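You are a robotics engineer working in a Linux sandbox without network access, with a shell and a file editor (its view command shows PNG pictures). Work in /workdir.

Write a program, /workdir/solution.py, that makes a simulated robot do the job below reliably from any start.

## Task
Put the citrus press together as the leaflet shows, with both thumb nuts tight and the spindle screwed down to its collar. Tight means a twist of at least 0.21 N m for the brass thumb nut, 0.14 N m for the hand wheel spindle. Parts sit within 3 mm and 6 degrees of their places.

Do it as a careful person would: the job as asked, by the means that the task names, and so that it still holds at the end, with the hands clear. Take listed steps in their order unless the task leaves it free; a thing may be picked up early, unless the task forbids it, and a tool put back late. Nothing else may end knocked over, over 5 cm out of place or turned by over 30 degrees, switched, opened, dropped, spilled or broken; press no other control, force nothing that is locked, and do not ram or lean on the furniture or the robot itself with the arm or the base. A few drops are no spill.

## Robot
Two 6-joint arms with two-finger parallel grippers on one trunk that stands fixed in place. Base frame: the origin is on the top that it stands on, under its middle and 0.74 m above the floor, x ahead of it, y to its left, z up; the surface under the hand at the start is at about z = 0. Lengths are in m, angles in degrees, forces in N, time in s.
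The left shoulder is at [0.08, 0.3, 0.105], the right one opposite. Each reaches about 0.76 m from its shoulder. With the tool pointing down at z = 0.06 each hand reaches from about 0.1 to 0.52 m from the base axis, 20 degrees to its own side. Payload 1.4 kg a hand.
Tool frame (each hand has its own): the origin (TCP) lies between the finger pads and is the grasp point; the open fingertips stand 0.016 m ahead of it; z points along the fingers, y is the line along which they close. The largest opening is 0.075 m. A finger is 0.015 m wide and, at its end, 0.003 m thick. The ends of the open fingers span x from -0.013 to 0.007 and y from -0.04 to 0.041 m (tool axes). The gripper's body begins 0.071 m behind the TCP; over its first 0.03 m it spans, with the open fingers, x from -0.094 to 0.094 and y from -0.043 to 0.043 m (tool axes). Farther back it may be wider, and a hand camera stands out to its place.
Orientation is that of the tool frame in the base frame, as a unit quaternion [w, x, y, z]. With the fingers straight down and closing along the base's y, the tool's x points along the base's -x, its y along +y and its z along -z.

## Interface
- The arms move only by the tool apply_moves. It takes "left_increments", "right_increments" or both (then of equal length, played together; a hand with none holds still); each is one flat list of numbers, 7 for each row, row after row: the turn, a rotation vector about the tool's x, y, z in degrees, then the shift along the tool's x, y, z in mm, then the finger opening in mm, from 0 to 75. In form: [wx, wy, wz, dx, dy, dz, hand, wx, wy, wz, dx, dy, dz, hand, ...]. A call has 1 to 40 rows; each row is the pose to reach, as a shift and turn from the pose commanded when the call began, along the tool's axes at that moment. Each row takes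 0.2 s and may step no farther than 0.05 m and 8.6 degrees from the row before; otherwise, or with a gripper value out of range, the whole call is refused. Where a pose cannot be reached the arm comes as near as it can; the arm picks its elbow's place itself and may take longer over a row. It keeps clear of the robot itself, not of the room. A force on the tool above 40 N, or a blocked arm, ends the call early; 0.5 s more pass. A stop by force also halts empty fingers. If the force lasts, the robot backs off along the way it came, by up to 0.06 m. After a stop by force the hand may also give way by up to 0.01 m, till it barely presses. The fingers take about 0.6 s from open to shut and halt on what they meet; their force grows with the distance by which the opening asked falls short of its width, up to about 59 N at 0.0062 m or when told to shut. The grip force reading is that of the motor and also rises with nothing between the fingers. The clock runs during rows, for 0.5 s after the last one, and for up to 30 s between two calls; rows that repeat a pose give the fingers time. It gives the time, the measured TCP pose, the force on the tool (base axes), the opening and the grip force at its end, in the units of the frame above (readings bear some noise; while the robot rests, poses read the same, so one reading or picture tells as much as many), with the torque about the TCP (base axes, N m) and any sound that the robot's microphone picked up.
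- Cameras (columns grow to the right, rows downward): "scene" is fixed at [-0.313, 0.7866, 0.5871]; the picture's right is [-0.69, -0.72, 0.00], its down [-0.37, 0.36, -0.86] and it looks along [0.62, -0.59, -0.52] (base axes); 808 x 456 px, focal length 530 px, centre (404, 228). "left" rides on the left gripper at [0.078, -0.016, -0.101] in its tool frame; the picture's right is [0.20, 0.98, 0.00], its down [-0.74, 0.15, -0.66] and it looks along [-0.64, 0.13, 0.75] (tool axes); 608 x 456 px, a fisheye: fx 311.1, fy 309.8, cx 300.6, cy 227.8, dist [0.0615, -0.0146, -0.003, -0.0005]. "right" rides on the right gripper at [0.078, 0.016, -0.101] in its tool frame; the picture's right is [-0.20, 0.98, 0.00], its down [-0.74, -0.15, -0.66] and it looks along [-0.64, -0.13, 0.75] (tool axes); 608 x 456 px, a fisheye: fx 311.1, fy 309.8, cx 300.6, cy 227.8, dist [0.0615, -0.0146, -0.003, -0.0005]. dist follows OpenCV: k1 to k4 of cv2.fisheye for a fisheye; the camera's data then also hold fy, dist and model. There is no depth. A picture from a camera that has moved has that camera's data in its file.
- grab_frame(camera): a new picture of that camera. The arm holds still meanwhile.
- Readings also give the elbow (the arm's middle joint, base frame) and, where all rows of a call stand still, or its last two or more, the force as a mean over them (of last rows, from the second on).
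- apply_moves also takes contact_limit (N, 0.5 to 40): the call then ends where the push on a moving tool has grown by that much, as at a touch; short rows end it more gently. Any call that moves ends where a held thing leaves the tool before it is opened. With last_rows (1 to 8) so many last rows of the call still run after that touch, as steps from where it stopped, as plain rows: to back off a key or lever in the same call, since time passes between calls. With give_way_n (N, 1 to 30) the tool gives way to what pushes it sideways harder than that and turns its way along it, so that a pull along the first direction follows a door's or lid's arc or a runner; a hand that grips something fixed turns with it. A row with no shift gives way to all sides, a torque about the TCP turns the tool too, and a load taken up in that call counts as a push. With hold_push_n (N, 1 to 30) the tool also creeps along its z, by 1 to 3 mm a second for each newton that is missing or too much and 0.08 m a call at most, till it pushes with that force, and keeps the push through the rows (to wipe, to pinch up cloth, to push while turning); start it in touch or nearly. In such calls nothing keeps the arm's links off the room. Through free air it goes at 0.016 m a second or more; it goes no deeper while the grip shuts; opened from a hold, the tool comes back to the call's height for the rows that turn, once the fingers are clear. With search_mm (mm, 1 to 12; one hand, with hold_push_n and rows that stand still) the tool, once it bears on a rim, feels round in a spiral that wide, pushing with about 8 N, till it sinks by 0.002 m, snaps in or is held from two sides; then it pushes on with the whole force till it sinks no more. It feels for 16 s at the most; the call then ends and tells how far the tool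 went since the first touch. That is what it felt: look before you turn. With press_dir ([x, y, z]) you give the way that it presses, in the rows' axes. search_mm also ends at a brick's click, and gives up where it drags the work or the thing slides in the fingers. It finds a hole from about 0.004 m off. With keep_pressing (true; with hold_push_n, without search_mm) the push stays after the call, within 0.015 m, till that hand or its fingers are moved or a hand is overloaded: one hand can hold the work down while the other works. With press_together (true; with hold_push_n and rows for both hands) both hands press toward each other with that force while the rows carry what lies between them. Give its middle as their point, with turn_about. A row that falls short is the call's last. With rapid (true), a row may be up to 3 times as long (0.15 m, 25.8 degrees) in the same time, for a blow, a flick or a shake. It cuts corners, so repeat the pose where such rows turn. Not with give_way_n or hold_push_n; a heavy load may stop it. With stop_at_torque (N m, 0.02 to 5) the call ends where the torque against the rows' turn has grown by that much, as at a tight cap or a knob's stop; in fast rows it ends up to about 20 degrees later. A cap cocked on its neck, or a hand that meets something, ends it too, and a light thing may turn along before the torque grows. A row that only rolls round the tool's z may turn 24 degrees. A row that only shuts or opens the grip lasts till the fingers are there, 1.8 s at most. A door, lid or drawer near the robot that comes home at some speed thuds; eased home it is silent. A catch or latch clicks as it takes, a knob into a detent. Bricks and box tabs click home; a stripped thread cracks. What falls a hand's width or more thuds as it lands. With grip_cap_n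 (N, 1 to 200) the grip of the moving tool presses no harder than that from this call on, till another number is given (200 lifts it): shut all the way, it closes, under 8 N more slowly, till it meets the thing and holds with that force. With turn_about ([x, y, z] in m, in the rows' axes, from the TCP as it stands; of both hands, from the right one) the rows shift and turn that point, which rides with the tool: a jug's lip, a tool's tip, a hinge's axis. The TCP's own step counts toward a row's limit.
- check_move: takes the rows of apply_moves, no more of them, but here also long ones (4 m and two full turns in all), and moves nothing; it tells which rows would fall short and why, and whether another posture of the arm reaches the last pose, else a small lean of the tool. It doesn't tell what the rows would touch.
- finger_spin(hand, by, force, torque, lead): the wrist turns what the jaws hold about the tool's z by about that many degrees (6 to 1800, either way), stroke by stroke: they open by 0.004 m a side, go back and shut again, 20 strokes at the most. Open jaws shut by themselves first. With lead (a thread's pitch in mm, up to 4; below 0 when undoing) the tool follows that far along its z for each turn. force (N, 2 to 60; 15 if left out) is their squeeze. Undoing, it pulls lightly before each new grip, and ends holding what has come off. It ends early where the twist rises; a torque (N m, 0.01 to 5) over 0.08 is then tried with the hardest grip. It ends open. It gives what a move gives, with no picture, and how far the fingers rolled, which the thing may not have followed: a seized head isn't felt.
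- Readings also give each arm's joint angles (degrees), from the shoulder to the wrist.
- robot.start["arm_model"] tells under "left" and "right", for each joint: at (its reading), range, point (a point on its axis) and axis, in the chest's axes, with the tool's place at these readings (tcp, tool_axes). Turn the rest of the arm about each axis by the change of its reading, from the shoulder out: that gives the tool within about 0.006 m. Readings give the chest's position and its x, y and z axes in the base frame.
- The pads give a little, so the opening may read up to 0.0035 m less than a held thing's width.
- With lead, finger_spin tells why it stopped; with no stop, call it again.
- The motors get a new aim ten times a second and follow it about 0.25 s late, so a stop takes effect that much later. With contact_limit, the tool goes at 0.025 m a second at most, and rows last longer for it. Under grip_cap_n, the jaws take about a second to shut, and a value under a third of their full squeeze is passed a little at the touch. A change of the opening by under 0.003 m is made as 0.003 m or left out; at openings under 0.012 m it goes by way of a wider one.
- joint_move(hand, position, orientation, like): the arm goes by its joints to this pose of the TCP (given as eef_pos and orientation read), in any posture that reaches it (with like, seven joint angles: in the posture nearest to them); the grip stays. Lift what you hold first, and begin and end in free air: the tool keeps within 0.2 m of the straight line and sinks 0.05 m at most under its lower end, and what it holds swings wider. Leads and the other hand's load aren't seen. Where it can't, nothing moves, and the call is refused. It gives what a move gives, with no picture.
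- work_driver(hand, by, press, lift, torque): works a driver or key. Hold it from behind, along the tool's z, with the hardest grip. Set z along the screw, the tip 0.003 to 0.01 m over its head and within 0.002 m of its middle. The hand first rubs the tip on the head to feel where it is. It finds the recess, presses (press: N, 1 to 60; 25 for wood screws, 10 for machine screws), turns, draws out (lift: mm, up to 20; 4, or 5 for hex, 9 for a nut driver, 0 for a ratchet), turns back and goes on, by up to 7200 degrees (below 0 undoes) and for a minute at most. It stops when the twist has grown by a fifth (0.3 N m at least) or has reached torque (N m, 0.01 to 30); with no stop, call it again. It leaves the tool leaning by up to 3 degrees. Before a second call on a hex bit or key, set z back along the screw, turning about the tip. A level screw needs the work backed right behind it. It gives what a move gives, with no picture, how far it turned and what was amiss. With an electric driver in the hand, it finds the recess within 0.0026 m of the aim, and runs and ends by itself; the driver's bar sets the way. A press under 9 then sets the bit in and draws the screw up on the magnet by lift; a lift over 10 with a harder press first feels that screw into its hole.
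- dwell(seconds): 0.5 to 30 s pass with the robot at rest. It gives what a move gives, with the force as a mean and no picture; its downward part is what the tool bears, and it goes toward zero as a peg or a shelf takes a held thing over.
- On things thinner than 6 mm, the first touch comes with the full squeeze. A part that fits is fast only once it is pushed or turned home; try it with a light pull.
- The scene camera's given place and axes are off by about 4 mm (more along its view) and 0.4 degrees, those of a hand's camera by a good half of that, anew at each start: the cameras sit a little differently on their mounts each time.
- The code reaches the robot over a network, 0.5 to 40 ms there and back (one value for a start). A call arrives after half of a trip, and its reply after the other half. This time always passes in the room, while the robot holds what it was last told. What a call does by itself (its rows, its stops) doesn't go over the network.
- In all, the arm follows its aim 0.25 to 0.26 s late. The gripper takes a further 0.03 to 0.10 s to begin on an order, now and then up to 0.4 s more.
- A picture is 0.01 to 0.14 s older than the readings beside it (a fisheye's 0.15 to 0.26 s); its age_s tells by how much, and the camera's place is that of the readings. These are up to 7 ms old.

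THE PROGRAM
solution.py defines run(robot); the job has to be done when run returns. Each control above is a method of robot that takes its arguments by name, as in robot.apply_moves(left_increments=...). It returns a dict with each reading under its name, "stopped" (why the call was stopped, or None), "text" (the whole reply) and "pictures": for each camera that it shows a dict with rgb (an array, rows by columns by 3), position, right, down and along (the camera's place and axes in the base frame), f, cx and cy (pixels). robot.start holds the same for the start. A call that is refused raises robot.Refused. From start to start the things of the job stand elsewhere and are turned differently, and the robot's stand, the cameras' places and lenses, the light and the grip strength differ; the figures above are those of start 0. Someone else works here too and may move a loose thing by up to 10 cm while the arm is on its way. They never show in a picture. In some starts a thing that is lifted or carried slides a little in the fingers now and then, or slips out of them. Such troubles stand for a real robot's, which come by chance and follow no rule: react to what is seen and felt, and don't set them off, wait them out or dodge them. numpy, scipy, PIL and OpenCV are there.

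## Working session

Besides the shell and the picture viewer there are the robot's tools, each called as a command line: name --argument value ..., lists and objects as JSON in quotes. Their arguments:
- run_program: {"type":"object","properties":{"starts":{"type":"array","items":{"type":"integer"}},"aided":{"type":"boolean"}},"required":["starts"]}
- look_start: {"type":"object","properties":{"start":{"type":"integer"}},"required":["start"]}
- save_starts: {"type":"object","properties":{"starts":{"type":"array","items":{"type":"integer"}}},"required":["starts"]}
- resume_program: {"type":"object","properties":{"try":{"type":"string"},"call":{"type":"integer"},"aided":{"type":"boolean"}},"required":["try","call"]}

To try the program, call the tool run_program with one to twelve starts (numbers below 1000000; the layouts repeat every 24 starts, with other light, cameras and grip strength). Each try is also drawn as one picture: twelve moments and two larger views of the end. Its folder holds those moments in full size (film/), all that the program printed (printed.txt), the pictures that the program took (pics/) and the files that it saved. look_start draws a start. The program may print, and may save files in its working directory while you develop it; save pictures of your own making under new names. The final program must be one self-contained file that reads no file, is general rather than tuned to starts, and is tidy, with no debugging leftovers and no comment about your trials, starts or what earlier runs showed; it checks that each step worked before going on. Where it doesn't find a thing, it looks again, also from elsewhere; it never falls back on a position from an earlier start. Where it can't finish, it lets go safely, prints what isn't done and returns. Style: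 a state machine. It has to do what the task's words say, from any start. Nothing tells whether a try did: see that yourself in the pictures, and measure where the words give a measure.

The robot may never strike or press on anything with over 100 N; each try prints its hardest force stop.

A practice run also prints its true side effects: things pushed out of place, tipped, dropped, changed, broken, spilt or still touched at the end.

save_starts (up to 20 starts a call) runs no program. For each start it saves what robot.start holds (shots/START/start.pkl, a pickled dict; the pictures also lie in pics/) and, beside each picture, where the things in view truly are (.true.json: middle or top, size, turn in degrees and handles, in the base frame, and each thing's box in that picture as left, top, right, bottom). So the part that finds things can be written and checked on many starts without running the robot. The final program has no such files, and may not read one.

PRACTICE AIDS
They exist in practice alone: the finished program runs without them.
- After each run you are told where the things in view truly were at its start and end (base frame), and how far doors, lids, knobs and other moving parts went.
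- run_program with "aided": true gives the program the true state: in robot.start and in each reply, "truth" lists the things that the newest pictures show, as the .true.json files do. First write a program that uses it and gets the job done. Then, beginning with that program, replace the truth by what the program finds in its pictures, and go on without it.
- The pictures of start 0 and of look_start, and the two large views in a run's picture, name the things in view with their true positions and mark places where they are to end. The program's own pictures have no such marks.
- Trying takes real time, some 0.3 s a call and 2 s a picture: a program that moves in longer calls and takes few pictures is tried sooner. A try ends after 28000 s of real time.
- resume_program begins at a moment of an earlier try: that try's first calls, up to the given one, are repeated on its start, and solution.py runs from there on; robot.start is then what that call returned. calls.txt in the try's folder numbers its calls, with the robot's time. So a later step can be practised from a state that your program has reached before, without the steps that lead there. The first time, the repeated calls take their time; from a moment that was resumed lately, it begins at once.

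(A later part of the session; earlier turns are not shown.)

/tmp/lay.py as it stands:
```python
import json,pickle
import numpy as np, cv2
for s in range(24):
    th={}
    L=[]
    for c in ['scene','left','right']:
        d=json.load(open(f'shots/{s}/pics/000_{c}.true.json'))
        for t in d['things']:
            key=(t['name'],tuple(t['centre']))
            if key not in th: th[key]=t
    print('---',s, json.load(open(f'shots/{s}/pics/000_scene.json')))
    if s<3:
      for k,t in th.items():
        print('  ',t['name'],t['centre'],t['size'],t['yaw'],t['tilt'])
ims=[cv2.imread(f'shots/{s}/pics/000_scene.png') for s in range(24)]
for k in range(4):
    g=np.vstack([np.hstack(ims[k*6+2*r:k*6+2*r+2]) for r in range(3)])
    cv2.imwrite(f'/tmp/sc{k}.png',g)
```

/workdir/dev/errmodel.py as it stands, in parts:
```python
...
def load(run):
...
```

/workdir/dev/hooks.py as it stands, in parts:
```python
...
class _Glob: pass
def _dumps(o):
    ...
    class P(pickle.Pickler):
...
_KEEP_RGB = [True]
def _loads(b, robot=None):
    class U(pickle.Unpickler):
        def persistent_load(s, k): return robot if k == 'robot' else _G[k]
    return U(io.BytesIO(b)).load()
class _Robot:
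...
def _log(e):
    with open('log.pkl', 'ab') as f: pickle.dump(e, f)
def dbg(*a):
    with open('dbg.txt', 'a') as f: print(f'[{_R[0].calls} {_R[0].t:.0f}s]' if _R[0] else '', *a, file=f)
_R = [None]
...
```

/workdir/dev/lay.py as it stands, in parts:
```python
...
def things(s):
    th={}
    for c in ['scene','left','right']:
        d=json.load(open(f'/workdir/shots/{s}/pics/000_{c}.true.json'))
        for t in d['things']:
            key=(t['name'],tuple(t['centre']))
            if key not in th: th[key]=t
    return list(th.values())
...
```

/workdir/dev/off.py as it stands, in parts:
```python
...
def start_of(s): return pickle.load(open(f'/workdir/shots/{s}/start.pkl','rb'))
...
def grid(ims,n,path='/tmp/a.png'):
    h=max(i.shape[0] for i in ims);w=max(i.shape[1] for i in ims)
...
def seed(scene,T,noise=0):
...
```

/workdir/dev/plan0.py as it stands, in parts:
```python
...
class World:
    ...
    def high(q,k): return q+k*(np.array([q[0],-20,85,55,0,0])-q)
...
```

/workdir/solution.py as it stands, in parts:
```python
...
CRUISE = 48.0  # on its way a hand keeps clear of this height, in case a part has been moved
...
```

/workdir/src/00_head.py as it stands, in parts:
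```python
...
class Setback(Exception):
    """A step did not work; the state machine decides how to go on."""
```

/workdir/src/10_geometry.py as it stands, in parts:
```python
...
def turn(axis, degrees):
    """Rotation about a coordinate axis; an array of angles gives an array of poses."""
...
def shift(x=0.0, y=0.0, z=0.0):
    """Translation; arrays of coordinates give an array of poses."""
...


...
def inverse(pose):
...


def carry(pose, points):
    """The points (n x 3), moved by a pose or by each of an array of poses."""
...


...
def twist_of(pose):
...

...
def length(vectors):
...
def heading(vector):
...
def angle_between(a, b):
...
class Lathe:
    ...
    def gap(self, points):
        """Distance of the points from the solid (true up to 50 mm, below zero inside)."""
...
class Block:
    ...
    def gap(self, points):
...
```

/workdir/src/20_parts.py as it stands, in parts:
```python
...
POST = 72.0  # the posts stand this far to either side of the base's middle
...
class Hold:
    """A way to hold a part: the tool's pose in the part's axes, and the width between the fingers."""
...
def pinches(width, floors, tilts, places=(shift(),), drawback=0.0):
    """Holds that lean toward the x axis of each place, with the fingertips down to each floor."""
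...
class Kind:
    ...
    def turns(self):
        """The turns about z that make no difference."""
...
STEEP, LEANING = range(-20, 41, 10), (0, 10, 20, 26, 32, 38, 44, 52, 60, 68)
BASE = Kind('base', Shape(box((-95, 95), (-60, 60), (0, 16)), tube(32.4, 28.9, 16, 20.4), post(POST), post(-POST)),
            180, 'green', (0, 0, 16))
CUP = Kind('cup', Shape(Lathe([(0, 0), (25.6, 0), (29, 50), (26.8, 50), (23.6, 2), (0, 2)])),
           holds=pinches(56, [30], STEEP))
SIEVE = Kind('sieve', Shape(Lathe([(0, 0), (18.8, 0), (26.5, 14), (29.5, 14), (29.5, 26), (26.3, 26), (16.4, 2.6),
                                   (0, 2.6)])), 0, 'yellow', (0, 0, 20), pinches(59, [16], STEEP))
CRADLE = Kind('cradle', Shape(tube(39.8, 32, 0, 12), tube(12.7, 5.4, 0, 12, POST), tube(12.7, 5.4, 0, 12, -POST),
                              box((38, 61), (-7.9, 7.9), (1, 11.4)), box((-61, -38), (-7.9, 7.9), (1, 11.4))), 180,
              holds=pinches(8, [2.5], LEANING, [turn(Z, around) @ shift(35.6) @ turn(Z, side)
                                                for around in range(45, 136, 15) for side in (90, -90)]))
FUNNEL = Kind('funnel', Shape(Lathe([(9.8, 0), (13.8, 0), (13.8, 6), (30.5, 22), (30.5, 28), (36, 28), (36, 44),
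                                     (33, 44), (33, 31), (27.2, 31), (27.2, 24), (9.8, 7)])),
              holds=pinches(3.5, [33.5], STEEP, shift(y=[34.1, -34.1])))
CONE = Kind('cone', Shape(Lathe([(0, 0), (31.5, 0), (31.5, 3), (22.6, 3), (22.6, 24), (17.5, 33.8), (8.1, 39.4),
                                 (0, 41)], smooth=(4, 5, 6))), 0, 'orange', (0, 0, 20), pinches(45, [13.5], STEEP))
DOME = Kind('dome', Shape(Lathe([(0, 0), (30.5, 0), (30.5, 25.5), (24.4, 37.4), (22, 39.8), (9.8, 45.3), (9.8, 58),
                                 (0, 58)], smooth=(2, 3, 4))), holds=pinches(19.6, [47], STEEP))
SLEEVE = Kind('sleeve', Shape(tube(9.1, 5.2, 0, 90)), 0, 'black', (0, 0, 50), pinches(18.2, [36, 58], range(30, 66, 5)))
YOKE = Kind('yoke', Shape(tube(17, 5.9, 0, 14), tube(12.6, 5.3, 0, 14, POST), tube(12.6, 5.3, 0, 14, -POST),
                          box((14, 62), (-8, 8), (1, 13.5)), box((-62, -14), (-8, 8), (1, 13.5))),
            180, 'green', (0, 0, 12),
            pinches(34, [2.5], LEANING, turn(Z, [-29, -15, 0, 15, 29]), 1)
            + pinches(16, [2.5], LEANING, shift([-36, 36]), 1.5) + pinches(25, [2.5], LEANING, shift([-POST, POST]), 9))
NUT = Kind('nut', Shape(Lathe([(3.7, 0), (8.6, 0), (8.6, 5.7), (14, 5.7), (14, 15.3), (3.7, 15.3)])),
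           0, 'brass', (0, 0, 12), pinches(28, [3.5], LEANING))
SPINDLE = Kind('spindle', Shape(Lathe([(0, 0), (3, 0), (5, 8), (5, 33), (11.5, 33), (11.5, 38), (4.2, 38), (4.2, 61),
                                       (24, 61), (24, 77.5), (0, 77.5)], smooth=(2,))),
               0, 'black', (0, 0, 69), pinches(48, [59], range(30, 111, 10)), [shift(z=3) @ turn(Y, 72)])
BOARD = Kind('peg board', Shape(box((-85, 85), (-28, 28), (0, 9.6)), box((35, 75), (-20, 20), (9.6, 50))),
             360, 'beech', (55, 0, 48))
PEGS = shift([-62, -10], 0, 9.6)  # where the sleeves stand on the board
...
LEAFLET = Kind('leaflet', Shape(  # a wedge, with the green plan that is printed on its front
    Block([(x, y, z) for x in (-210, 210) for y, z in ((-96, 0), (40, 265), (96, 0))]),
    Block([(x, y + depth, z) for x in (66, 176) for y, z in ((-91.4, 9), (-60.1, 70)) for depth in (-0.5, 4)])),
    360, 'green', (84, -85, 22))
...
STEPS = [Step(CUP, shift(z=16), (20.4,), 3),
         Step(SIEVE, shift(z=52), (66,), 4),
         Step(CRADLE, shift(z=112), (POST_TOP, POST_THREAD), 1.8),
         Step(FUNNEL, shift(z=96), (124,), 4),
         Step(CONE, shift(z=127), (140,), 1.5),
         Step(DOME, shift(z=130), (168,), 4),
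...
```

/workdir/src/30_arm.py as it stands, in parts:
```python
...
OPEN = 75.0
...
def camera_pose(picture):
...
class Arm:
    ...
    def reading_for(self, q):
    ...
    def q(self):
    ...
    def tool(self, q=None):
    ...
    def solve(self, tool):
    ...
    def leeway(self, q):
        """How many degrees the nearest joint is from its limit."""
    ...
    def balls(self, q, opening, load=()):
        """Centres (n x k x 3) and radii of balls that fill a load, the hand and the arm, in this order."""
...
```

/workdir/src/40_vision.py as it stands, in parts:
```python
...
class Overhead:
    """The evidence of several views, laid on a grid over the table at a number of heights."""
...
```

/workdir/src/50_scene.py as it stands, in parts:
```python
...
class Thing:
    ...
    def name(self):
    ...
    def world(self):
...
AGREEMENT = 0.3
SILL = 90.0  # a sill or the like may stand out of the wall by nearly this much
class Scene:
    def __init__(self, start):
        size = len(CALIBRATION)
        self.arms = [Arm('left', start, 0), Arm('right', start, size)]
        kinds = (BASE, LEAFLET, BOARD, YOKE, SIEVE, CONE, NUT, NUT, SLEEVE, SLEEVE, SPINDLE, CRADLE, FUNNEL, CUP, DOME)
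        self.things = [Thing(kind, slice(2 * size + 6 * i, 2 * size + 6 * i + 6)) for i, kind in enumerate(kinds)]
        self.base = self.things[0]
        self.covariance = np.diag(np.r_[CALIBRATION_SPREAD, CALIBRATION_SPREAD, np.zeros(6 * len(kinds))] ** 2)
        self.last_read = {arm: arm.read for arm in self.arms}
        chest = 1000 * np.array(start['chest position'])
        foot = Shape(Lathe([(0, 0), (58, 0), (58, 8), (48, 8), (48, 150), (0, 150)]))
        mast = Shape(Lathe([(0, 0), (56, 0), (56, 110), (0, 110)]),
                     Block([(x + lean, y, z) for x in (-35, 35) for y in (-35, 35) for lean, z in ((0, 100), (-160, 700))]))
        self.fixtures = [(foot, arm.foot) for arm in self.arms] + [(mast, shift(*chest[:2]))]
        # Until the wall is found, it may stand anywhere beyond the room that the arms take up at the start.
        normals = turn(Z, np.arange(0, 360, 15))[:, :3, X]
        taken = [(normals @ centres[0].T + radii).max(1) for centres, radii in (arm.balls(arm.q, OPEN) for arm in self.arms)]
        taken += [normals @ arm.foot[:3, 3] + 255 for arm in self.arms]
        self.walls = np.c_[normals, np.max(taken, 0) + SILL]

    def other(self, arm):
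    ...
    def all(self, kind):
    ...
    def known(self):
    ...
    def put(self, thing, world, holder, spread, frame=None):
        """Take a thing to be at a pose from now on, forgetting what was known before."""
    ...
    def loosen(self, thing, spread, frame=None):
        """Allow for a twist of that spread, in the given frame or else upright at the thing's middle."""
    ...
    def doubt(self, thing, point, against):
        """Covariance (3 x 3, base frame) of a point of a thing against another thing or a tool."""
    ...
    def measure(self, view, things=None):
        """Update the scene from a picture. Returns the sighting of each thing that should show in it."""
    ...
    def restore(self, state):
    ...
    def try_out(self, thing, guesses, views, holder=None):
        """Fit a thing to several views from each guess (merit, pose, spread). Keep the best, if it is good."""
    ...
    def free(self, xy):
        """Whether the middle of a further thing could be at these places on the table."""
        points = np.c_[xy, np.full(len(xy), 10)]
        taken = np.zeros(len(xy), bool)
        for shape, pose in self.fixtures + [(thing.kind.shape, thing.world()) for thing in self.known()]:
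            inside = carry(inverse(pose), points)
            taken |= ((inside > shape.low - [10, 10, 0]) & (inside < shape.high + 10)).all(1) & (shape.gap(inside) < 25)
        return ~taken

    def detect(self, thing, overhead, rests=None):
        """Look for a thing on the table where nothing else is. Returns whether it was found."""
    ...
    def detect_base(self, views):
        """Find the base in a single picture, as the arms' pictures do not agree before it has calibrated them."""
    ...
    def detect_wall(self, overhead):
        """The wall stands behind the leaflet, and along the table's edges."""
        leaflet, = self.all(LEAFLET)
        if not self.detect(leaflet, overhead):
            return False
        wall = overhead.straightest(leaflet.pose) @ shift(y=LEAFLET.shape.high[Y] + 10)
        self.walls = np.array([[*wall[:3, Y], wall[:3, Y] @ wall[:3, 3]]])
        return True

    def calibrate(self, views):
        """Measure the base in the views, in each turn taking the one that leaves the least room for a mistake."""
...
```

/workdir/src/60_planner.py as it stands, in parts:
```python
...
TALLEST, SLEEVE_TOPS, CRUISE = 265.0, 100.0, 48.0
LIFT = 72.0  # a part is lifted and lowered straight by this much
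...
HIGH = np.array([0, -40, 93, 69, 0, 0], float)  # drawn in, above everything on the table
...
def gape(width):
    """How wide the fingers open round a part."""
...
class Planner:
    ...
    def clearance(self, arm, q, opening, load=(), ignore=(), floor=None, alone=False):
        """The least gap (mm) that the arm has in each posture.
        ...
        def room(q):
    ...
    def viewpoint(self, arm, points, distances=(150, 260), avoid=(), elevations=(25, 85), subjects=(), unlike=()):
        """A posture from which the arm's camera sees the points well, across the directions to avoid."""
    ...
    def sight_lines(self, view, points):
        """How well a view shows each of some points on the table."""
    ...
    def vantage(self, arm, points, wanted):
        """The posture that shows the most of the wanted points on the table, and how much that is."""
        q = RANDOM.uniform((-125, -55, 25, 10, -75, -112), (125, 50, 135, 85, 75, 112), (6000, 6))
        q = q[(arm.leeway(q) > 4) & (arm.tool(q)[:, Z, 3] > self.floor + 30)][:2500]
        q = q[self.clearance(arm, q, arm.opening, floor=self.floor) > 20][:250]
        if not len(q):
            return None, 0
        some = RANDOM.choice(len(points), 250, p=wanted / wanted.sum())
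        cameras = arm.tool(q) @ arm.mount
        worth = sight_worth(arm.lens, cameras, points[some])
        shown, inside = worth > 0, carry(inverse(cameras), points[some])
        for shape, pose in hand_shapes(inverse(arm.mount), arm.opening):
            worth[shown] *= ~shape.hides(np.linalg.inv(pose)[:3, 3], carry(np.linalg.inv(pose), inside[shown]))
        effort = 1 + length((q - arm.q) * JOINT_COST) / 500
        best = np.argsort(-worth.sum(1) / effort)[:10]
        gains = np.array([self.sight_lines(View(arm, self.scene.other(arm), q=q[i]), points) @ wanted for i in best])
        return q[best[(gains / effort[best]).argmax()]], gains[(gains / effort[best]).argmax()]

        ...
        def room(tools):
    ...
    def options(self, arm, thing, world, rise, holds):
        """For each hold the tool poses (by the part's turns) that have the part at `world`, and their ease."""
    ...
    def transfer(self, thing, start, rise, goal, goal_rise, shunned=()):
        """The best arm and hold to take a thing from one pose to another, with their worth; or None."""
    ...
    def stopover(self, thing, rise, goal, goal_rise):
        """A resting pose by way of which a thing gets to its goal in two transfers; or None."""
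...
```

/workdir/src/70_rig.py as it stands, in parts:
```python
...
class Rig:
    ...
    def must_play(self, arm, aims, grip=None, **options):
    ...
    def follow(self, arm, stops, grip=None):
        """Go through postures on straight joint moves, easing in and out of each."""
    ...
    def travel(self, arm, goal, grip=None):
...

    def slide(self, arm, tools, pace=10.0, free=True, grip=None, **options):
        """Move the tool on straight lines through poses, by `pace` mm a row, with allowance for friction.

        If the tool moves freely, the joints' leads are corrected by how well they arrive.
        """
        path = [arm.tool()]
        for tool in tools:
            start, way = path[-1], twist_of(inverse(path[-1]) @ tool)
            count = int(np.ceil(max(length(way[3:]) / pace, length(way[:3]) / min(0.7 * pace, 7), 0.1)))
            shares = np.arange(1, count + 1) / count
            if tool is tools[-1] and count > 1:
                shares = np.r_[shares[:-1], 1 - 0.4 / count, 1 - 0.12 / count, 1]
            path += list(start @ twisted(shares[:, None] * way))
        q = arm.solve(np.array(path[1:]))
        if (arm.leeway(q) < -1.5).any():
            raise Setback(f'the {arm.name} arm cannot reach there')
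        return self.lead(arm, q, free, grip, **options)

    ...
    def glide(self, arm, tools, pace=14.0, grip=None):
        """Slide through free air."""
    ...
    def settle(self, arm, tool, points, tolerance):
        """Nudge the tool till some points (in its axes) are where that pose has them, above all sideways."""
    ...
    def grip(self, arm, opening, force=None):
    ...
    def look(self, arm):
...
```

```bash
cd /workdir; cat > /tmp/c.py <<'E'
exec(open('/workdir/dev/off.py').read())
from lay import things
for s in (4,17):
    st=start_of(s);sc=Scene(st);T=things(s);seed(sc,T);pl=Planner(sc);pl.floor=CRUISE;lf=sc.things[1]
    a=np.radians(-45);sc.walls=np.array([[np.cos(a),np.sin(a),0,545]])
    th=sc.all(YOKE)[0];arm=sc.arms[0];print(th.pose[:2,3],heading(th.pose[:3,0]))
    for c in sc.all(CRADLE)+sc.all(SIEVE): c.pose=None
    for h in YOKE.holds:
        for S in YOKE.turns():
            T=th.pose@S@h.tool;q=arm.solve(shift(z=[0,36,72])@T)
            if np.isfinite(q[0]).all() and 15<angle_between(T[:3,2],-np.eye(3)[2])<50: print(h.width,h.tool[0,3].round(),angle_between(T[:3,2],-np.eye(3)[2]).round(),heading(T[:3,2]).round(),q[[0,2],2].round(),arm.leeway(q).round(),pl.clearance(arm,q,gape(h.width),ignore=[th]).round())
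print(st['arm_model']['left'])
E
python3 /tmp/c.py
```

```text
[677. 263.] -151.0
34 -6.0 38.0 -0.0 [44. nan] [ 24.  13. -90.] [-24. -23. -30.]
34 -6.0 44.0 -0.0 [61. 46.] [41. 35. 26.] [-7.  5.  8.]
34 -6.0 38.0 14.0 [39. nan] [ 19.   3. -90.] [-35. -43. -30.]
34 -7.0 44.0 14.0 [57. 40.] [37. 31. 20.] [-26.  -6.  20.]
34 -7.0 44.0 29.0 [46. nan] [ 26.  16. -90.] [-30. -23. -30.]
16 -42.0 32.0 29.0 [27. nan] [  7. -90. -90.] [-46. -30. -30.]
16 -42.0 38.0 29.0 [50. 17.] [30. 20. -3.] [-24.   4. -30.]
16 -43.0 44.0 29.0 [63. 47.] [43. 36. 27.] [-17.  -1.  30.]
25 -77.0 26.0 29.0 [34. nan] [ 14. -90. -90.] [-27. -30. -30.]
25 -78.0 32.0 29.0 [53. 26.] [33. 23.  6.] [-10.  30.  30.]
25 -78.0 38.0 29.0 [65. 49.] [45. 38. 29.] [-6. 30. 30.]
25 -79.0 44.0 29.0 [74. 62.] [54. 49. 42.] [-3.  5. 30.]
[669. 284.] 52.0
34 -6.0 38.0 23.0 [42. nan] [ 22.   9. -90.] [ -2.  30. -30.]
34 -6.0 44.0 23.0 [58. 42.] [38. 32. 22.] [-3. 30. 30.]
34 -7.0 44.0 37.0 [45. nan] [ 25.  15. -90.] [-16.  -0. -30.]
16 -43.0 44.0 52.0 [23. nan] [  3. -90. -90.] [-17. -30. -30.]
25 -78.0 38.0 52.0 [19. nan] [ -1. -90. -90.] [-30. -30. -30.]
25 -79.0 44.0 52.0 [39. nan] [ 19.   3. -90.] [  1.  15. -30.]
{'at': [0.53, 4.2, 0.0, 99.87, 76.21, 89.5, 0.8], 'range': [[-148.0, 173.0], [-88.0, 118.0], [0.0, 0.0], [2.0, 175.0], [-88.0, 88.0], [2.0, 178.0], [-118.0, 118.0]], 'point': [[0.06, 0.3, -0.0409], [0.08, 0.2998, 0.0], [0.08, 0.2998, 0.0], [0.0993, 0.2996, 0.2633], [0.3516, 0.2973, 0.262], [0.3907, 0.2969, 0.1878], [0.351, 0.297, 0.1527]], 'axis': [[0.0, 0.0, -1.0], [0.0093, 1.0, 0.0], [0.0, 0.0, 0.0], [0.0093, 1.0, 0.0], [0.0093, 1.0, 0.0], [0.9999, -0.0093, -0.0049], [0.005, 0.0088, 1.0]], 'slides': [False, False, False, False, False, False, False], 'tcp': [0.3064, 0.2956, 0.0219], 'tool_axes': [[-1.0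, -0.0047, 0.0051], [-0.0048, 1.0, -0.0087], [-0.005, -0.0088, -1.0]]}
```

```bash
cd /workdir; cat >> dev/off.py <<'E'
def why(sc,arm,q,opening,ignore=()):
    c,r=arm.balls(q,opening);c=c[0];out=[((c[:,2]-r)[30:].min(),'floor',(c[:,2]-r)[30:].argmin()+30)]
    for n,(sh,p) in [('fix',f) for f in sc.fixtures]+[(t.name,(t.kind.shape,t.world())) for t in sc.known() if t not in ignore]:
        g=(sh.gap(carry(inverse(p),c))-r)[:-4 if n=='fix' else None];out.append((g.min(),n,g.argmin()))
    return [(round(g),n,int(i),c[i].round().astype(int).tolist()) for g,n,i in sorted(out)[:2]]
E
sed -i 's/ignore=\[th\]).round())/ignore=[th]).round(),why(sc,arm,q[0],gape(h.width),[th]))/; /arm_model/d' /tmp/c.py; python3 /tmp/c.py
```

```text
[677. 263.] -151.0
34 -6.0 38.0 -0.0 [44. nan] [ 24.  13. -90.] [-24. -23. -30.] [(-24, 'base', 50, [345, 280, 268]), (15, 'nut', 50, [345, 280, 268])]
34 -6.0 44.0 -0.0 [61. 46.] [41. 35. 26.] [-7.  5.  8.] [(-7, 'base', 46, [494, 269, 240]), (15, 'nut', 50, [330, 281, 290])]
34 -6.0 38.0 14.0 [39. nan] [ 19.   3. -90.] [-35. -43. -30.] [(-35, 'base', 50, [348, 271, 260]), (15, 'sleeve', 55, [122, 293, 127])]
34 -7.0 44.0 14.0 [57. 40.] [37. 31. 20.] [-26.  -6.  20.] [(-26, 'base', 46, [498, 251, 240]), (15, 'nut', 50, [333, 269, 284])]
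34 -7.0 44.0 29.0 [46. nan] [ 26.  16. -90.] [-30. -23. -30.] [(-30, 'base', 46, [510, 232, 240]), (15, 'nut', 50, [343, 257, 267])]
16 -42.0 32.0 29.0 [27. nan] [  7. -90. -90.] [-46. -30. -30.] [(-46, 'base', 50, [350, 255, 245]), (13, 'sleeve', 55, [123, 290, 124])]
16 -42.0 38.0 29.0 [50. 17.] [30. 20. -3.] [-24.   4. -30.] [(-24, 'base', 46, [500, 223, 253]), (15, 'nut', 50, [334, 252, 280])]
16 -43.0 44.0 29.0 [63. 47.] [43. 36. 27.] [-17.  -1.  30.] [(-17, 'base', 46, [482, 217, 246]), (15, 'nut', 50, [321, 248, 296])]
25 -77.0 26.0 29.0 [34. nan] [ 14. -90. -90.] [-27. -30. -30.] [(-27, 'base', 50, [342, 250, 263]), (15, 'sleeve', 55, [121, 289, 127])]
25 -78.0 32.0 29.0 [53. 26.] [33. 23.  6.] [-10.  30.  30.] [(-10, 'base', 46, [491, 215, 263]), (15, 'nut', 50, [325, 247, 291])]
25 -78.0 38.0 29.0 [65. 49.] [45. 38. 29.] [-6. 30. 30.] [(-6, 'base', 45, [513, 200, 241]), (15, 'nut', 50, [311, 244, 306])]
25 -79.0 44.0 29.0 [74. 62.] [54. 49. 42.] [-3.  5. 30.] [(-3, 'base', 45, [493, 194, 229]), (15, 'nut', 50, [300, 240, 314])]
[669. 284.] 52.0
34 -6.0 38.0 23.0 [42. nan] [ 22.   9. -90.] [ -2.  30. -30.] [(-4, 'nut', 50, [345, 276, 265]), (-2, 'base', 48, [437, 268, 265])]
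34 -6.0 44.0 23.0 [58. 42.] [38. 32. 22.] [-3. 30. 30.] [(-5, 'nut', 50, [332, 273, 287]), (-3, 'base', 47, [459, 261, 257])]
34 -7.0 44.0 37.0 [45. nan] [ 25.  15. -90.] [-16.  -0. -30.] [(-16, 'base', 48, [435, 250, 262]), (-5, 'nut', 50, [344, 262, 266])]
16 -43.0 44.0 52.0 [23. nan] [  3. -90. -90.] [-17. -30. -30.] [(-17, 'base', 48, [441, 216, 245]), (-5, 'nut', 51, [320, 243, 193])]
25 -78.0 38.0 52.0 [19. nan] [ -1. -90. -90.] [-30. -30. -30.] [(-6, 'base', 48, [436, 204, 249]), (-4, 'nut', 51, [319, 234, 190])]
25 -79.0 44.0 52.0 [39. nan] [ 19.   3. -90.] [  1.  15. -30.] [(-1, 'base', 51, [302, 231, 227]), (0, 'nut', 50, [338, 220, 261])]
```

```bash
cd /workdir; cat > /tmp/c.py <<'E'
exec(open('/workdir/dev/off.py').read())
ims=[]
for s in (0,4,9,13,16,20):
    st=start_of(s);sc=Scene(st);p=st['pictures']['scene'];cam=camera_pose(p);k=2.5
    im=cv2.resize(p['rgb'][:,:,::-1],None,fx=k,fy=k,interpolation=cv2.INTER_CUBIC)
    best=None
    for arm in sc.arms:
        c,r=arm.balls(arm.q,75);P=carry(inverse(cam),c[0]);u=(P[:,:2]/P[:,2:]*p['f']+[p['cx'],p['cy']])*k
        for i in range(30,len(r)): cv2.circle(im,tuple(u[i].astype(int)),int(r[i]/P[i,2]*p['f']*k),(0,0,255),1)
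        if arm.side>0: m=u[[46,48,51]].mean(0).astype(int)
    im=cv2.copyMakeBorder(im,400,400,400,400,0)[m[1]+400-180:m[1]+400+260,m[0]+400-260:m[0]+400+260];ims.append(im)
grid(ims,3)
E
python3 /tmp/c.py
```

```text
(no output)
```

View /tmp/a.png

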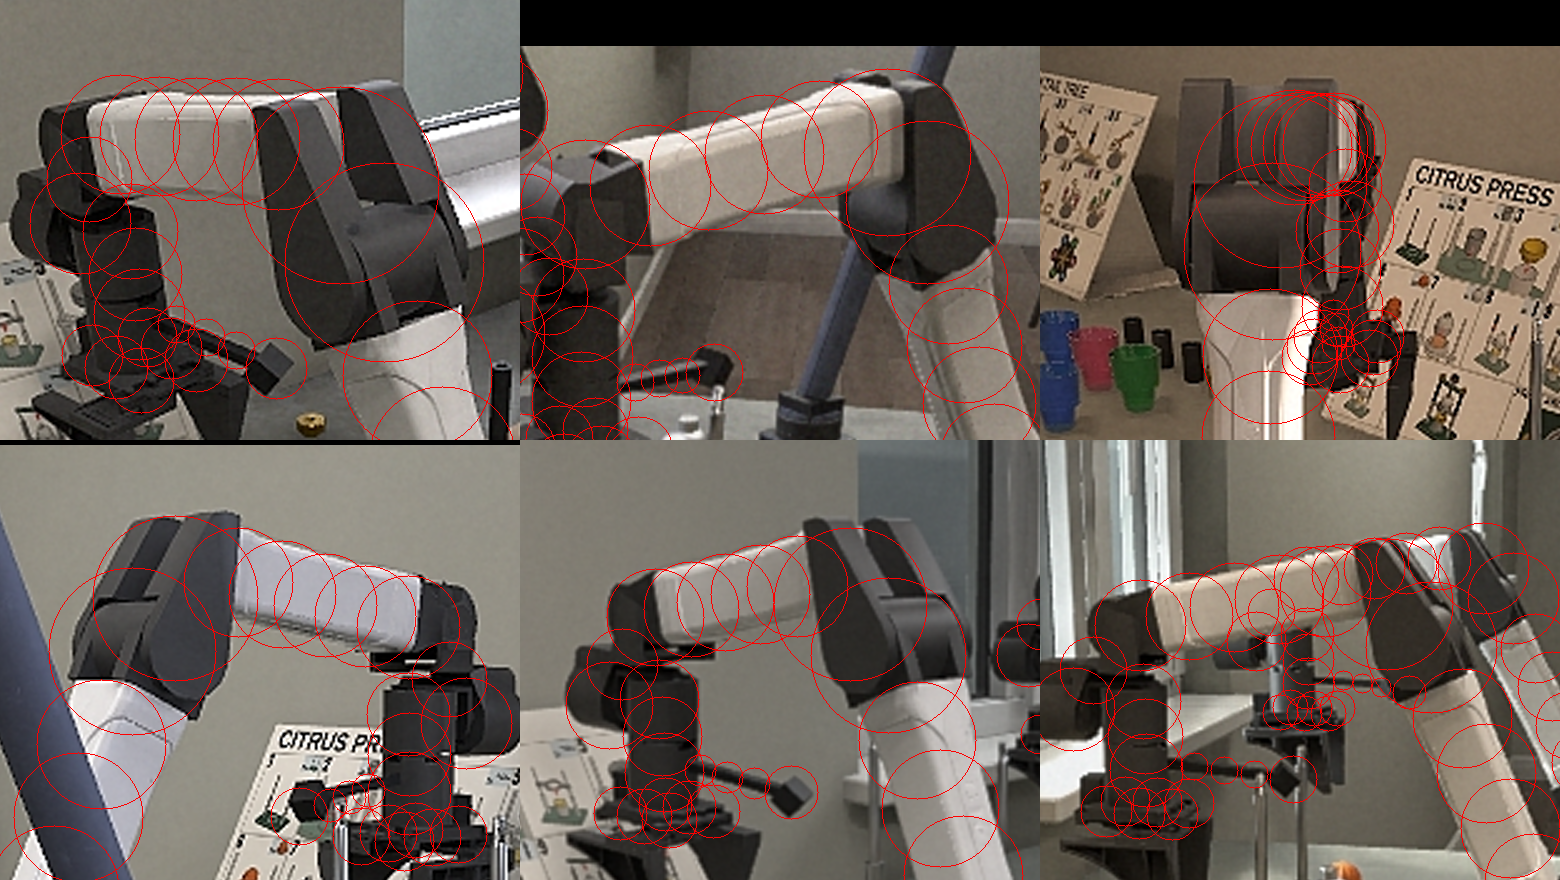

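```bash
cd /workdir; python3 - <<'E'
p='src/20_parts.py';s=open(p).read()
s=s.replace(" + pinches(25, [2.5], LEANING, shift([-POST, POST]), 9))","\n            + pinches(25, [2.5], LEANING, [shift(x) @ turn(Z, skew) for x in (-POST, POST) for skew in (-20, 0, 20)], 9))")
open(p,'w').write(s)
E
python3 dev/feas.py 4 17 6 14 20 | sed -E 's/ [a-z]+:[lr][0-9]+\/(2[6-9]|3[0-9])//g; s/ [a-z]+\?//g'
cat > src/80_lookout.py <<'E'
class Lookout:
    """Finds things on the table, with both hands' cameras."""

    def __init__(self, scene, planner, rig):
        self.scene, self.planner, self.rig = scene, planner, rig
        xy = np.stack(np.meshgrid(np.arange(-190, 800, 35), np.arange(-700, 740, 35)), -1).reshape(-1, 2)
        self.points = np.c_[xy, np.full(len(xy), 12.0)]
        self.begin()

    def begin(self, near=None):
        """Start a new search with no pictures, above all round a place."""
        self.views, self.near = [], near

    def wanted(self):
        """How much a further picture of each point of the table is wanted."""
        scene, points = self.scene, self.points
        reach = np.min([length(points - arm.foot[:3, 3]) for arm in scene.arms], 0)
        wanted = np.clip((720 - reach) / 120, 0, 1) * scene.free(points[:, :2])
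        if self.near is None:
            wanted *= 0.25 + np.exp(-(length((points - [320, 50, 0]) * [1, 0.65, 0]) / 350) ** 2)
        else:
            wanted *= 0.03 + np.exp(-(length((points - self.near)[:, :2]) / 130) ** 2)
        return wanted * np.exp(-sum(self.planner.sight_lines(view, points) for view in self.views) / 0.6)

    def sweep(self, arms, count):
        """Take so many pictures with each arm."""
        for arm in arms:
            self.rig.park(self.scene.other(arm))
            wanted = self.wanted()
            for _ in range(count):
                q = self.planner.vantage(arm, self.points, wanted)
                if q is not None and self.visit(arm, q):
                    wanted *= np.exp(-self.planner.sight_lines(self.views[-1], self.points) / 0.6)

    def visit(self, arm, q):
        try:
            self.rig.travel(arm, q, OPEN)
        except Setback:
            return False
        self.views.append(self.rig.look(arm))
        return True

    def study_base(self, arms, count):
        """Calibrate the arms by pictures of the base, from postures unlike those so far."""
        base = self.scene.base
        for arm in arms:
            self.rig.park(self.scene.other(arm))
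            for _ in range(count):
                points = carry(base.world(), [(x, y, z) for x in (-80, 80) for y, z in ((-55, 16), (55, 16), (0, 130))])
                so_far = np.array([view.read for view in self.views if view.arm is arm] or [arm.read])
                q = self.planner.viewpoint(arm, points, (270, 430), elevations=(30, 80), subjects=[base], unlike=so_far)
                if q is not None and self.visit(arm, q):
                    self.scene.calibrate(self.views[-1:])

    def missing(self):
        return [thing for thing in self.scene.things if thing.pose is None]

    def recognise(self):
        """Look for the missing things in the pictures so far."""
        scene = self.scene
        overhead = Overhead(scene, self.views)
        board, = scene.all(BOARD)
        for thing in self.missing():
            if thing.kind is SLEEVE and board.pose is not None:
                pegs = [peg for peg in board.world() @ PEGS if all(
                    length(other.world()[:3, 3] - peg[:3, 3]) > 20 for other in scene.known() if other.kind is SLEEVE)]
                if scene.try_out(thing, [(0.2, peg, [1, 1, 0.02, 2, 2, 0.5]) for peg in pegs], self.views):
                    continue
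            scene.detect(thing, overhead)


E
python3 - <<'E'
p='/workdir/src/60_planner.py';s=open(p).read()
s=s.replace('"""The posture that shows the most of the wanted points on the table, and how much that is."""','"""The posture that shows the most of the wanted points on the table."""').replace("            return None, 0\n","            return None\n")
s=s.replace("        return q[best[(gains / effort[best]).argmax()]], gains[(gains / effort[best]).argmax()]","        return q[best[(gains / effort[best]).argmax()]]")
open(p,'w').write(s)
p='/workdir/src/50_scene.py';s=open(p).read()
s=s.replace("        taken = np.zeros(len(xy), bool)\n","        taken = (points @ self.walls[:, :3].T > self.walls[:, 3] - 25).any(1) & self.wall_found\n        taken |= np.min([length(points - arm.foot[:3, 3]) for arm in self.arms], 0) > 800\n")
s=s.replace("        self.walls = np.c_[normals, np.max(taken, 0) + SILL]","        self.walls, self.wall_found = np.c_[normals, np.max(taken, 0) + SILL], False")
s=s.replace("        self.walls = np.array([[*wall[:3, Y], wall[:3, Y] @ wall[:3, 3]]])","        self.walls, self.wall_found = np.array([[*wall[:3, Y], wall[:3, Y] @ wall[:3, 3]]]), True")
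open(p,'w').write(s)
p='/workdir/src/70_rig.py';s=open(p).read()
s=s.replace('''    def slide(self''','''    def rise(self, arm):
        """Lift a hand straight up out of whatever is round it, tilting it no more than it must."""
        tool, stops = arm.tool(), []
        out = turn(Z, heading(tool[:3, 3] - arm.foot[:3, 3]))
        tools = out @ turn(Y, -np.arange(0.0, 50)) @ inverse(out) @ tool
        for height in np.arange(tool[Z, 3] + 25, TALLEST + 65, 25):
            tools[:, :3, 3] = [*tool[:2, 3], height]
            q = arm.solve(tools)
            stops.append(q[np.argmax(arm.leeway(q) > 2)])
        self.must_play(arm, arm.reading_for(np.array(stops)))
        self.follow(arm, [HIGH + [arm.q[0], 0, 0, 0, 0, 0]])

    def park(self, arm):
        """Draw an arm in, high up and turned a little outward."""
        parked = HIGH + [35 * arm.side, 0, 0, 0, 0, 0]
        if np.abs(arm.q - parked).max() > 8:
            self.travel(arm, parked)

    def slide(self''')
open(p,'w').write(s)
E
cat > src/90_job.py <<'E'
# ---------------------------------------------------------------------------------------------
# The job
# ---------------------------------------------------------------------------------------------
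GRIP_FORCE = 45
ENTRY = 7.0  # a part is lined up this far above where it has to find its way in


@dataclass(eq=False)
class Errand:
    """One arm taking one part to a goal: its seat (then `step` is given) or a stopover."""
    thing: Thing
    arm: Arm
    hold: Hold
    step: Step = None
    spot: np.ndarray = None
    turned: np.ndarray = None  # the turn about its own z with which the part is set down


class Job:
    """Each state is a method that returns the next state, or None at the end."""

    def __init__(self, robot):
        self.scene = Scene(robot.start)
        self.planner = Planner(self.scene)
        self.rig = Rig(robot, self.scene, self.planner)
        self.lookout = Lookout(self.scene, self.planner, self.rig)
        self.steps, self.errand, self.shunned, self.setbacks = list(STEPS), None, [], 0

    def run(self, state):
        while state:
            try:
                state = self.enter(state)
            except Setback as setback:
                print(f'{state.__name__}: {setback}')
                self.setbacks += 1
                state = self.recover if self.setbacks < 3 and state != self.give_up else None

    def enter(self, state):
        return state()

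    # --- getting to know the table ---

    def get_up(self):
        for arm in self.scene.arms:
            self.rig.rise(arm)
        return self.find_base

    def find_base(self):
        scene, lookout = self.scene, self.lookout
        for _ in range(4):
            known = len(lookout.views)
            lookout.sweep(scene.arms, 4)
            if scene.base.pose is not None:
                scene.calibrate(lookout.views[known:])
            elif not scene.detect_base(lookout.views):
                continue
            if scene.detect_wall(Overhead(scene, lookout.views)):
                self.planner.floor = SLEEVE_TOPS
                lookout.study_base(scene.arms[::-1], 3)
                return self.find_parts
        raise Setback('the base or the leaflet is not to be seen')

    def find_parts(self):
        scene, lookout = self.scene, self.lookout
        for _ in range(4):
            lookout.sweep(scene.arms, 3)
            lookout.recognise()
            if not lookout.missing():
                break
        self.planner.floor = CRUISE
        return self.choose

    def search(self):
        """Look for what has gone missing, from new places each time."""
        scene, lookout = self.scene, self.lookout
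        arms = sorted(scene.arms, key=lambda arm: length(arm.tool()[:3, 3] - lookout.near))
        for attempt in range(6):
            lookout.sweep([arms[attempt % 2]], 3)
            lookout.recognise()
            if not lookout.missing():
                break
        if not any(thing.pose is not None for thing in self.spare(self.steps[0].kind)):
            raise Setback(f'the {self.steps[0].kind.name} is not to be found')
        return self.choose

    def spare(self, kind):
        return [thing for thing in self.scene.all(kind) if not thing.fitted]

    def lose(self, thing):
        print(f'The {thing.name} is not where it was.')
        self.lookout.begin(thing.world()[:3, 3])
        thing.pose = thing.holder = None
        return self.search

    # --- taking a part ---

    def seat(self, step):
        """Where the part of a step belongs, and from how far above it goes straight down."""
        return self.scene.base.world() @ step.seat, step.narrows[0] + ENTRY - step.seat[Z, 3]

    def choose(self):
        """Plan the next errand."""
        if not self.steps:
            return self.finish
        step, planner = self.steps[0], self.planner
        things = [thing for thing in self.spare(step.kind) if thing.pose is not None]
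        if not things:
            self.lookout.begin(self.scene.base.world()[:3, 3])
            return self.search
        plans = [(planner.transfer(thing, thing.world(), LIFT, *self.seat(step), self.shunned), thing) for thing in things]
        plans = sorted([(*plan, thing) for plan, thing in plans if plan], key=lambda plan: -plan[0])
        if not plans or plans[0][0] < 22:
            for thing in things:
                worth, spot = planner.stopover(thing, LIFT, *self.seat(step)) or (0, None)
                plan = worth > (plans[0][0] + 4 if plans else 0) and planner.transfer(thing, thing.world(), LIFT, spot, LIFT, self.shunned)
                if plan:
                    self.errand = Errand(thing, *plan[1:], spot=spot)
                    return self.reach
        if not plans:
            raise Setback(f'no way is found to take the {step.kind.name} to its place')
        _, arm, hold, thing = plans[0]
        self.errand = Errand(thing, arm, hold, step)
        return self.reach

    def approach(self, world, rise, hold, bonus=0.0):
        """Take the hand to above where it has the part at that pose. Returns the part's turn there."""
        arm, thing, rig = self.errand.arm, self.errand.thing, self.rig
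        (tools,), (ease,) = self.planner.options(arm, thing, world, rise, [hold])
        access = self.planner.access(arm, thing, hold, tools, np.where(ease > 0, ease + bonus, ease), rise)
        if not access:
            raise Setback(f'the hand has no room for the {thing.name}')
        index, lane = access
        way = lane + [shift(z=rise) @ tools[index]]
        rig.travel(arm, arm.solve(way[0]), None if arm.load else gape(hold.width))
        rig.glide(arm, way[1:])
        return thing.kind.turns()[index]

    def reach(self):
        """Hover over the part and see that it is still there."""
        errand, rig, scene = self.errand, self.rig, self.scene
        arm, thing = errand.arm, errand.thing
        rig.park(scene.other(arm))
        turned = self.approach(thing.world(), LIFT, errand.hold)
        for height in (LIFT, 0):
            scene.loosen(thing, [0, 0, 1.5 * bool(thing.kind.period), 1.5, 1.5, 0])
            sighting = scene.measure(rig.look(arm)).get(thing)
            if sighting and sighting.agreement < AGREEMENT:
                rig.glide(arm, [shift(z=LIFT - height) @ arm.tool()])
                return self.lose(thing)
            tool = thing.world() @ turned @ errand.hold.tool
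            if height:
                rig.settle(arm, shift(z=LIFT) @ tool, [(0, 0, 0)], 2.5)
                rig.glide(arm, [tool])
        rig.settle(arm, tool, [(0, 0, 10)], 1)
        return self.grasp

    def grasp(self):
        errand, rig, scene = self.errand, self.rig, self.scene
        arm, thing, hold = errand.arm, errand.thing, errand.hold
        rig.grip(arm, 0, GRIP_FORCE)
        dbg('  gripped', thing.name, round(arm.opening, 1), 'of', hold.width, arm.squeeze)
        if not -5 < arm.opening - hold.width < 3:
            raise Setback(f'the fingers have not closed on the {thing.name} as they should')
        tool = arm.tool()
        pinch = carry(inverse(tool) @ thing.world(), [hold.tool[:3, 3]])[0]
        off = pinch[Y] if thing.kind.period else (inverse(tool) @ thing.world())[Y, 3] - inverse(hold.tool)[Y, 3]
        scene.put(thing, tool @ shift(y=-off) @ inverse(tool) @ thing.world(), arm, [1.5, 2, 1.5, 1, 0.4, 1], tool @ shift(z=9))
        arm.load, errand.width = thing, arm.opening
        rig.glide(arm, [shift(z=20) @ tool, shift(z=LIFT) @ tool], 8)
        self.see_load()
        return self.deliver

    def see_load(self):
        """Check that the part is still in the hand, and see how it lies there."""
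        errand, scene = self.errand, self.scene
        arm, thing = errand.arm, errand.thing
        view, before = self.rig.look(arm), scene.state()
        for spread in (0.3, 3):
            scene.restore(before)
            scene.loosen(thing, spread * np.array([0.3, 3, 0.3, 1, 0.1, 1]), arm.tool() @ shift(z=9))
            sighting = scene.measure(view, [thing]).get(thing)
            if sighting and sighting.agreement > AGREEMENT:
                scene.measure(view, [other for other in scene.known() if other is not thing])
                return
        raise Setback(f'the {thing.name} is not in the hand')

    # --- setting it down ---

    def goal(self):
        errand = self.errand
        return self.seat(errand.step) if errand.step else (errand.spot, LIFT)

    def tool_for(self, height):
        """The tool pose that has the part so high above its goal."""
        errand = self.errand
        goal, pose = self.goal()[0] @ errand.turned, errand.thing.pose
        return shift(z=height) @ goal @ inverse(pose)

    def deliver(self):
        errand = self.errand
        hold = Hold(inverse(errand.thing.pose), errand.hold.width, 0)
        errand.turned = self.approach(*self.goal(), hold)
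        return self.line_up

    def key_points(self):
        """The points of the part, in its own axes, that must be in line."""
        return [(POST, 0, 0), (-POST, 0, 0)] if self.errand.thing.kind.period else [(0, 0, 0)]

    def watch(self, points, subjects):
        """Have the free hand's camera look at some points, across the line of sight of the working one's."""
        arm = self.errand.arm
        watcher = self.scene.other(arm)
        sight = np.mean(points, 0) - (arm.tool() @ arm.mount)[:3, 3]
        for distances in ((130, 230), (230, 400)):
            q = self.planner.viewpoint(watcher, points, distances, [sight], (5, 55), subjects)
            if q is not None:
                try:
                    self.rig.travel(watcher, q, OPEN)
                    return True
                except Setback:
                    pass
        return False

    def line_up(self):
        """Bring the part right over its way in, as seen by both hands' cameras."""
        errand, rig, scene = self.errand, self.rig, self.scene
        arm, thing, step = errand.arm, errand.thing, errand.step
        rise, play = self.goal()[1], step.play if step else 4
        self.see_load()
        rig.settle(arm, self.tool_for(rise), carry(thing.pose, self.key_points()), 2)
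        points = np.vstack([carry(thing.world(), self.key_points()) + [0, 0, z] for z in (-12, 0, 12)])
        errand.watched = play < 2.5 and self.watch(points, [thing, scene.base])
        for _ in range(5):
            if errand.watched:
                scene.measure(rig.look(scene.other(arm)))
            self.see_load()
            points = carry(thing.pose, self.key_points())
            miss = length((carry(arm.tool(), points) - carry(self.tool_for(rise), points))[:, :2]).max()
            dbg('  miss', round(miss, 2), 'sd', [np.sqrt(np.diag(scene.doubt(thing, p, scene.base))).round(2) for p in self.key_points()])
            if miss < 0.4 * play:
                break
            rig.settle(arm, self.tool_for(rise), points, 0.25 * play)
        return self.lower

    def height(self):
        """How far the part is above its goal."""
        return (self.errand.thing.world() - self.goal()[0])[Z, 3]

    def sink(self, height, press=0.0):
        """Lower the part to a height above its goal, jiggling it if it catches. Returns whether it got there."""
        errand, rig = self.errand, self.rig
        arm = errand.arm
        for radius in (0, 1.5, 3):
            tools = [self.tool_for(height - press)]
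            if radius:
                share = np.linspace(0, 1, 25)[1:]
                around, size = 6 * np.pi * share, radius * np.minimum(1, 3 * np.minimum(share, 1 - share))
                centre = shift(*errand.thing.world()[:3, 3])
                swing = turn(Z, 0.6 * size * np.sin(around * 2 / 3) * bool(errand.thing.kind.period))
                sway = shift(size * np.cos(around), size * np.sin(around)) @ centre @ swing @ inverse(centre)
                tools = list(sway @ self.tool_for(max(height - press, self.height() - 7))) + tools
            cut = rig.slide(arm, tools, 3 if self.height() - height < 30 else 6, free=False)
            dbg('  sink', height, 'radius', radius, '->', round(self.height(), 2), (errand.thing.world() - self.goal()[0])[:2, 3], cut or '')
            if cut:
                return False
            if self.height() < height + 2:
                return True
        return False

    def lower(self):
        errand = self.errand
        step = errand.step
        stages = [narrow - step.seat[Z, 3] - 6 for narrow in step.narrows] if step else []
        if step and step.twist:
            return self.start_thread
        for height in [stage for stage in stages if stage > 3]:
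            if not self.sink(height):
                raise Setback(f'the {errand.thing.name} does not go in')
        if not self.sink(0, 2):
            raise Setback(f'the {errand.thing.name} does not go home')
        return self.release

    def start_thread(self):
        print('stopping at the thread')
        return None

    def release(self):
        errand, rig, scene = self.errand, self.rig, self.scene
        arm, thing = errand.arm, errand.thing
        goal, opening = self.goal()[0] @ errand.turned, gape(errand.hold.width)
        rig.slide(arm, [self.tool_for(self.height())], 3, free=False)
        rig.grip(arm, opening)
        arm.load = None
        if errand.step:
            scene.put(thing, goal, scene.base, [1.5, 1.5, 0.3 * bool(thing.kind.period), 1.2, 1.2, 1.5])
        else:
            scene.put(thing, goal, None, [0.02, 0.02, 2, 2, 2, 0.5])
        self.withdraw(arm, thing)
        return self.check

    def withdraw(self, arm, thing):
        """Take the open hand straight up off a part, and on to where it has room."""
        tool = arm.tool()
        for rise in range(int(max(18, (thing.world() @ [0, 0, thing.kind.shape.high[Z], 1])[Z] + 22 - tool[Z, 3])), 0, -6):
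            lifted = shift(z=rise) @ tool
            lane = self.planner.lane(arm, lifted, arm.opening) if arm.leeway(arm.solve(lifted)) > 0 else None
            if lane is not None:
                self.rig.glide(arm, [lifted] + lane, 10)
                return
        self.rig.glide(arm, [tool @ shift(z=-40)], 10)

    def check(self):
        """See that the part sits as it should."""
        errand, rig, scene = self.errand, self.rig, self.scene
        thing = errand.thing
        arms = scene.arms if getattr(errand, 'watched', False) else [errand.arm]
        for arm in arms:
            s = scene.measure(rig.look(arm)).get(thing)
            dbg('  check', arm.name, s and (round(s.agreement, 2), s.count))
        if errand.step:
            dbg('  sits', twist_of(inverse(errand.step.seat @ errand.turned) @ thing.pose))
            thing.fitted = True
            self.steps.pop(0)
            self.shunned, self.setbacks = [], 0
        return self.choose

    def recover(self):
        return None

    def finish(self):
        for arm in self.scene.arms:
            self.rig.park(arm)

    def give_up(self):
        return None


def run(robot):
    job = Job(robot)
    job.run(job.get_up)
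E
cat >> dev/hooks.py <<'E'
def _truth_errors(job):
    T = _R[0].truth or []
    names = {'press base': BASE, 'steel juice cup': CUP, 'yellow pulp sieve': SIEVE, 'funnel cradle': CRADLE, 'press funnel': FUNNEL, 'orange reamer cone': CONE, 'press dome': DOME, 'green yoke': YOKE, 'long black sleeve': SLEEVE, 'hand wheel spindle': SPINDLE, 'brass thumb nut': NUT, 'beech peg board': BOARD, 'leaflet': LEAFLET}
    e = job.errand
    if not e or e.thing.pose is None: return ''
    c = [np.array(t['centre']) * 1000 - carry(e.thing.world(), [e.thing.kind.shape.middle])[0] for t in T if names.get(t['name']) is e.thing.kind]
    b = [np.array(t['centre']) * 1000 - carry(job.scene.base.world(), [BASE.shape.middle])[0] for t in T if t['name'] == 'press base']
    if b: job._off = b[0]
    return (min(c, key=length) - getattr(job, '_off', 0)).round(1) if c else ''
def _enter(self, state):
    _KEEP_RGB[0] = state.__name__ in ('find_base', 'find_parts', 'search')
    views = self.lookout.views
    if not _KEEP_RGB[0]: self.lookout.views = []
    os.makedirs('snap', exist_ok=True) if False else None
    _log(('state', _R[0].calls, state.__name__, zlib.compress(_dumps(self), 1)))
    self.lookout.views = views
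    e = self.errand; t0 = time.process_time()
    dbg(state.__name__, *((e.thing.name, e.arm.name, 'tilt %.0f' % angle_between(e.hold.tool[:3, 2], -np.eye(3)[2]), 'w', e.hold.width, 'relay' * (e.step is None)) if e and state.__name__ == 'reach' else ()), 'cpu %.0f' % t0)
    if state.__name__ in STOP_AT: return None
    return state()
STOP_AT = []
Job.enter = _enter
_measure = Scene.measure
def _measure_logged(self, view, things=None):
    o = _measure(self, view, things)
    if sys._getframe(1).f_code.co_name not in ('try_out',):
        dbg('    see', getattr(view, 'call', ''), view.arm.name[0], ' '.join('%s:%.2f' % (t.name[:4], s.agreement) for t, s in o.items()))
    return o
Scene.measure = _measure_logged
_print = print
def print(*a, **k):
    _print(*a, **k)
    if 'file' not in k: dbg('PRINT', *a)
RESUME = None
def run(robot):
    if RESUME:
        ent = []
        with open(f'/workdir/runs/{RESUME[0]}/log.pkl', 'rb') as f:
            while True:
                try: e = pickle.load(f)
                except EOFError: break
                if e[0] == 'start': start = e[1]
                if e[0] == 'state' and e[1] == RESUME[1]: ent.append(e)
        e = ent[0] if len(RESUME) < 3 else [x for x in ent if x[2] == RESUME[2]][0]
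        robot = _R[0] = _Robot(robot, e[1]); _log(('start', start))
        job = _loads(zlib.decompress(e[3]), robot); job.scene.fixtures = Scene(start).fixtures
        for v in job.lookout.views: v.rgb = cv2.imdecode(v.rgb, 1)
        def same(h, kind): return next((x for x in kind.holds if np.allclose(x.tool, h.tool)), h)
        job.steps = STEPS[len(STEPS) - len(job.steps):] if job.steps else []
        if job.errand and job.errand.step and job.steps: job.errand.step = job.steps[0]
        state = getattr(job, e[2])
    else:
        robot = _R[0] = _Robot(robot); _log(('start', dict(robot.start)))
        job = Job(robot); state = job.get_up
    try: job.run(state)
    finally: _print('time', round(robot.t), 'cpu', round(time.process_time()), 'left', [s.kind.name for s in job.steps][:2])
E
./build.sh dev; python3 dev/fake.py 0 2>&1 | tail -8; tail -5 /tmp/fk/dbg.txt
```

```text
4 1 yoke:l44/23
17 7 YOKE:FAIL
6 10 YOKE:relay9s/32/z50
14 1 yoke:l38/17
20 1 yoke:l44/19
2036 solution.py
find_base: the right arm finds no free way
time 8 cpu 1 left ['cup', 'sieve']
[0 0s] get_up cpu 1
[4 8s] find_base cpu 1
[4 8s] PRINT find_base: the right arm finds no free way
[4 8s] recover cpu 1
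```

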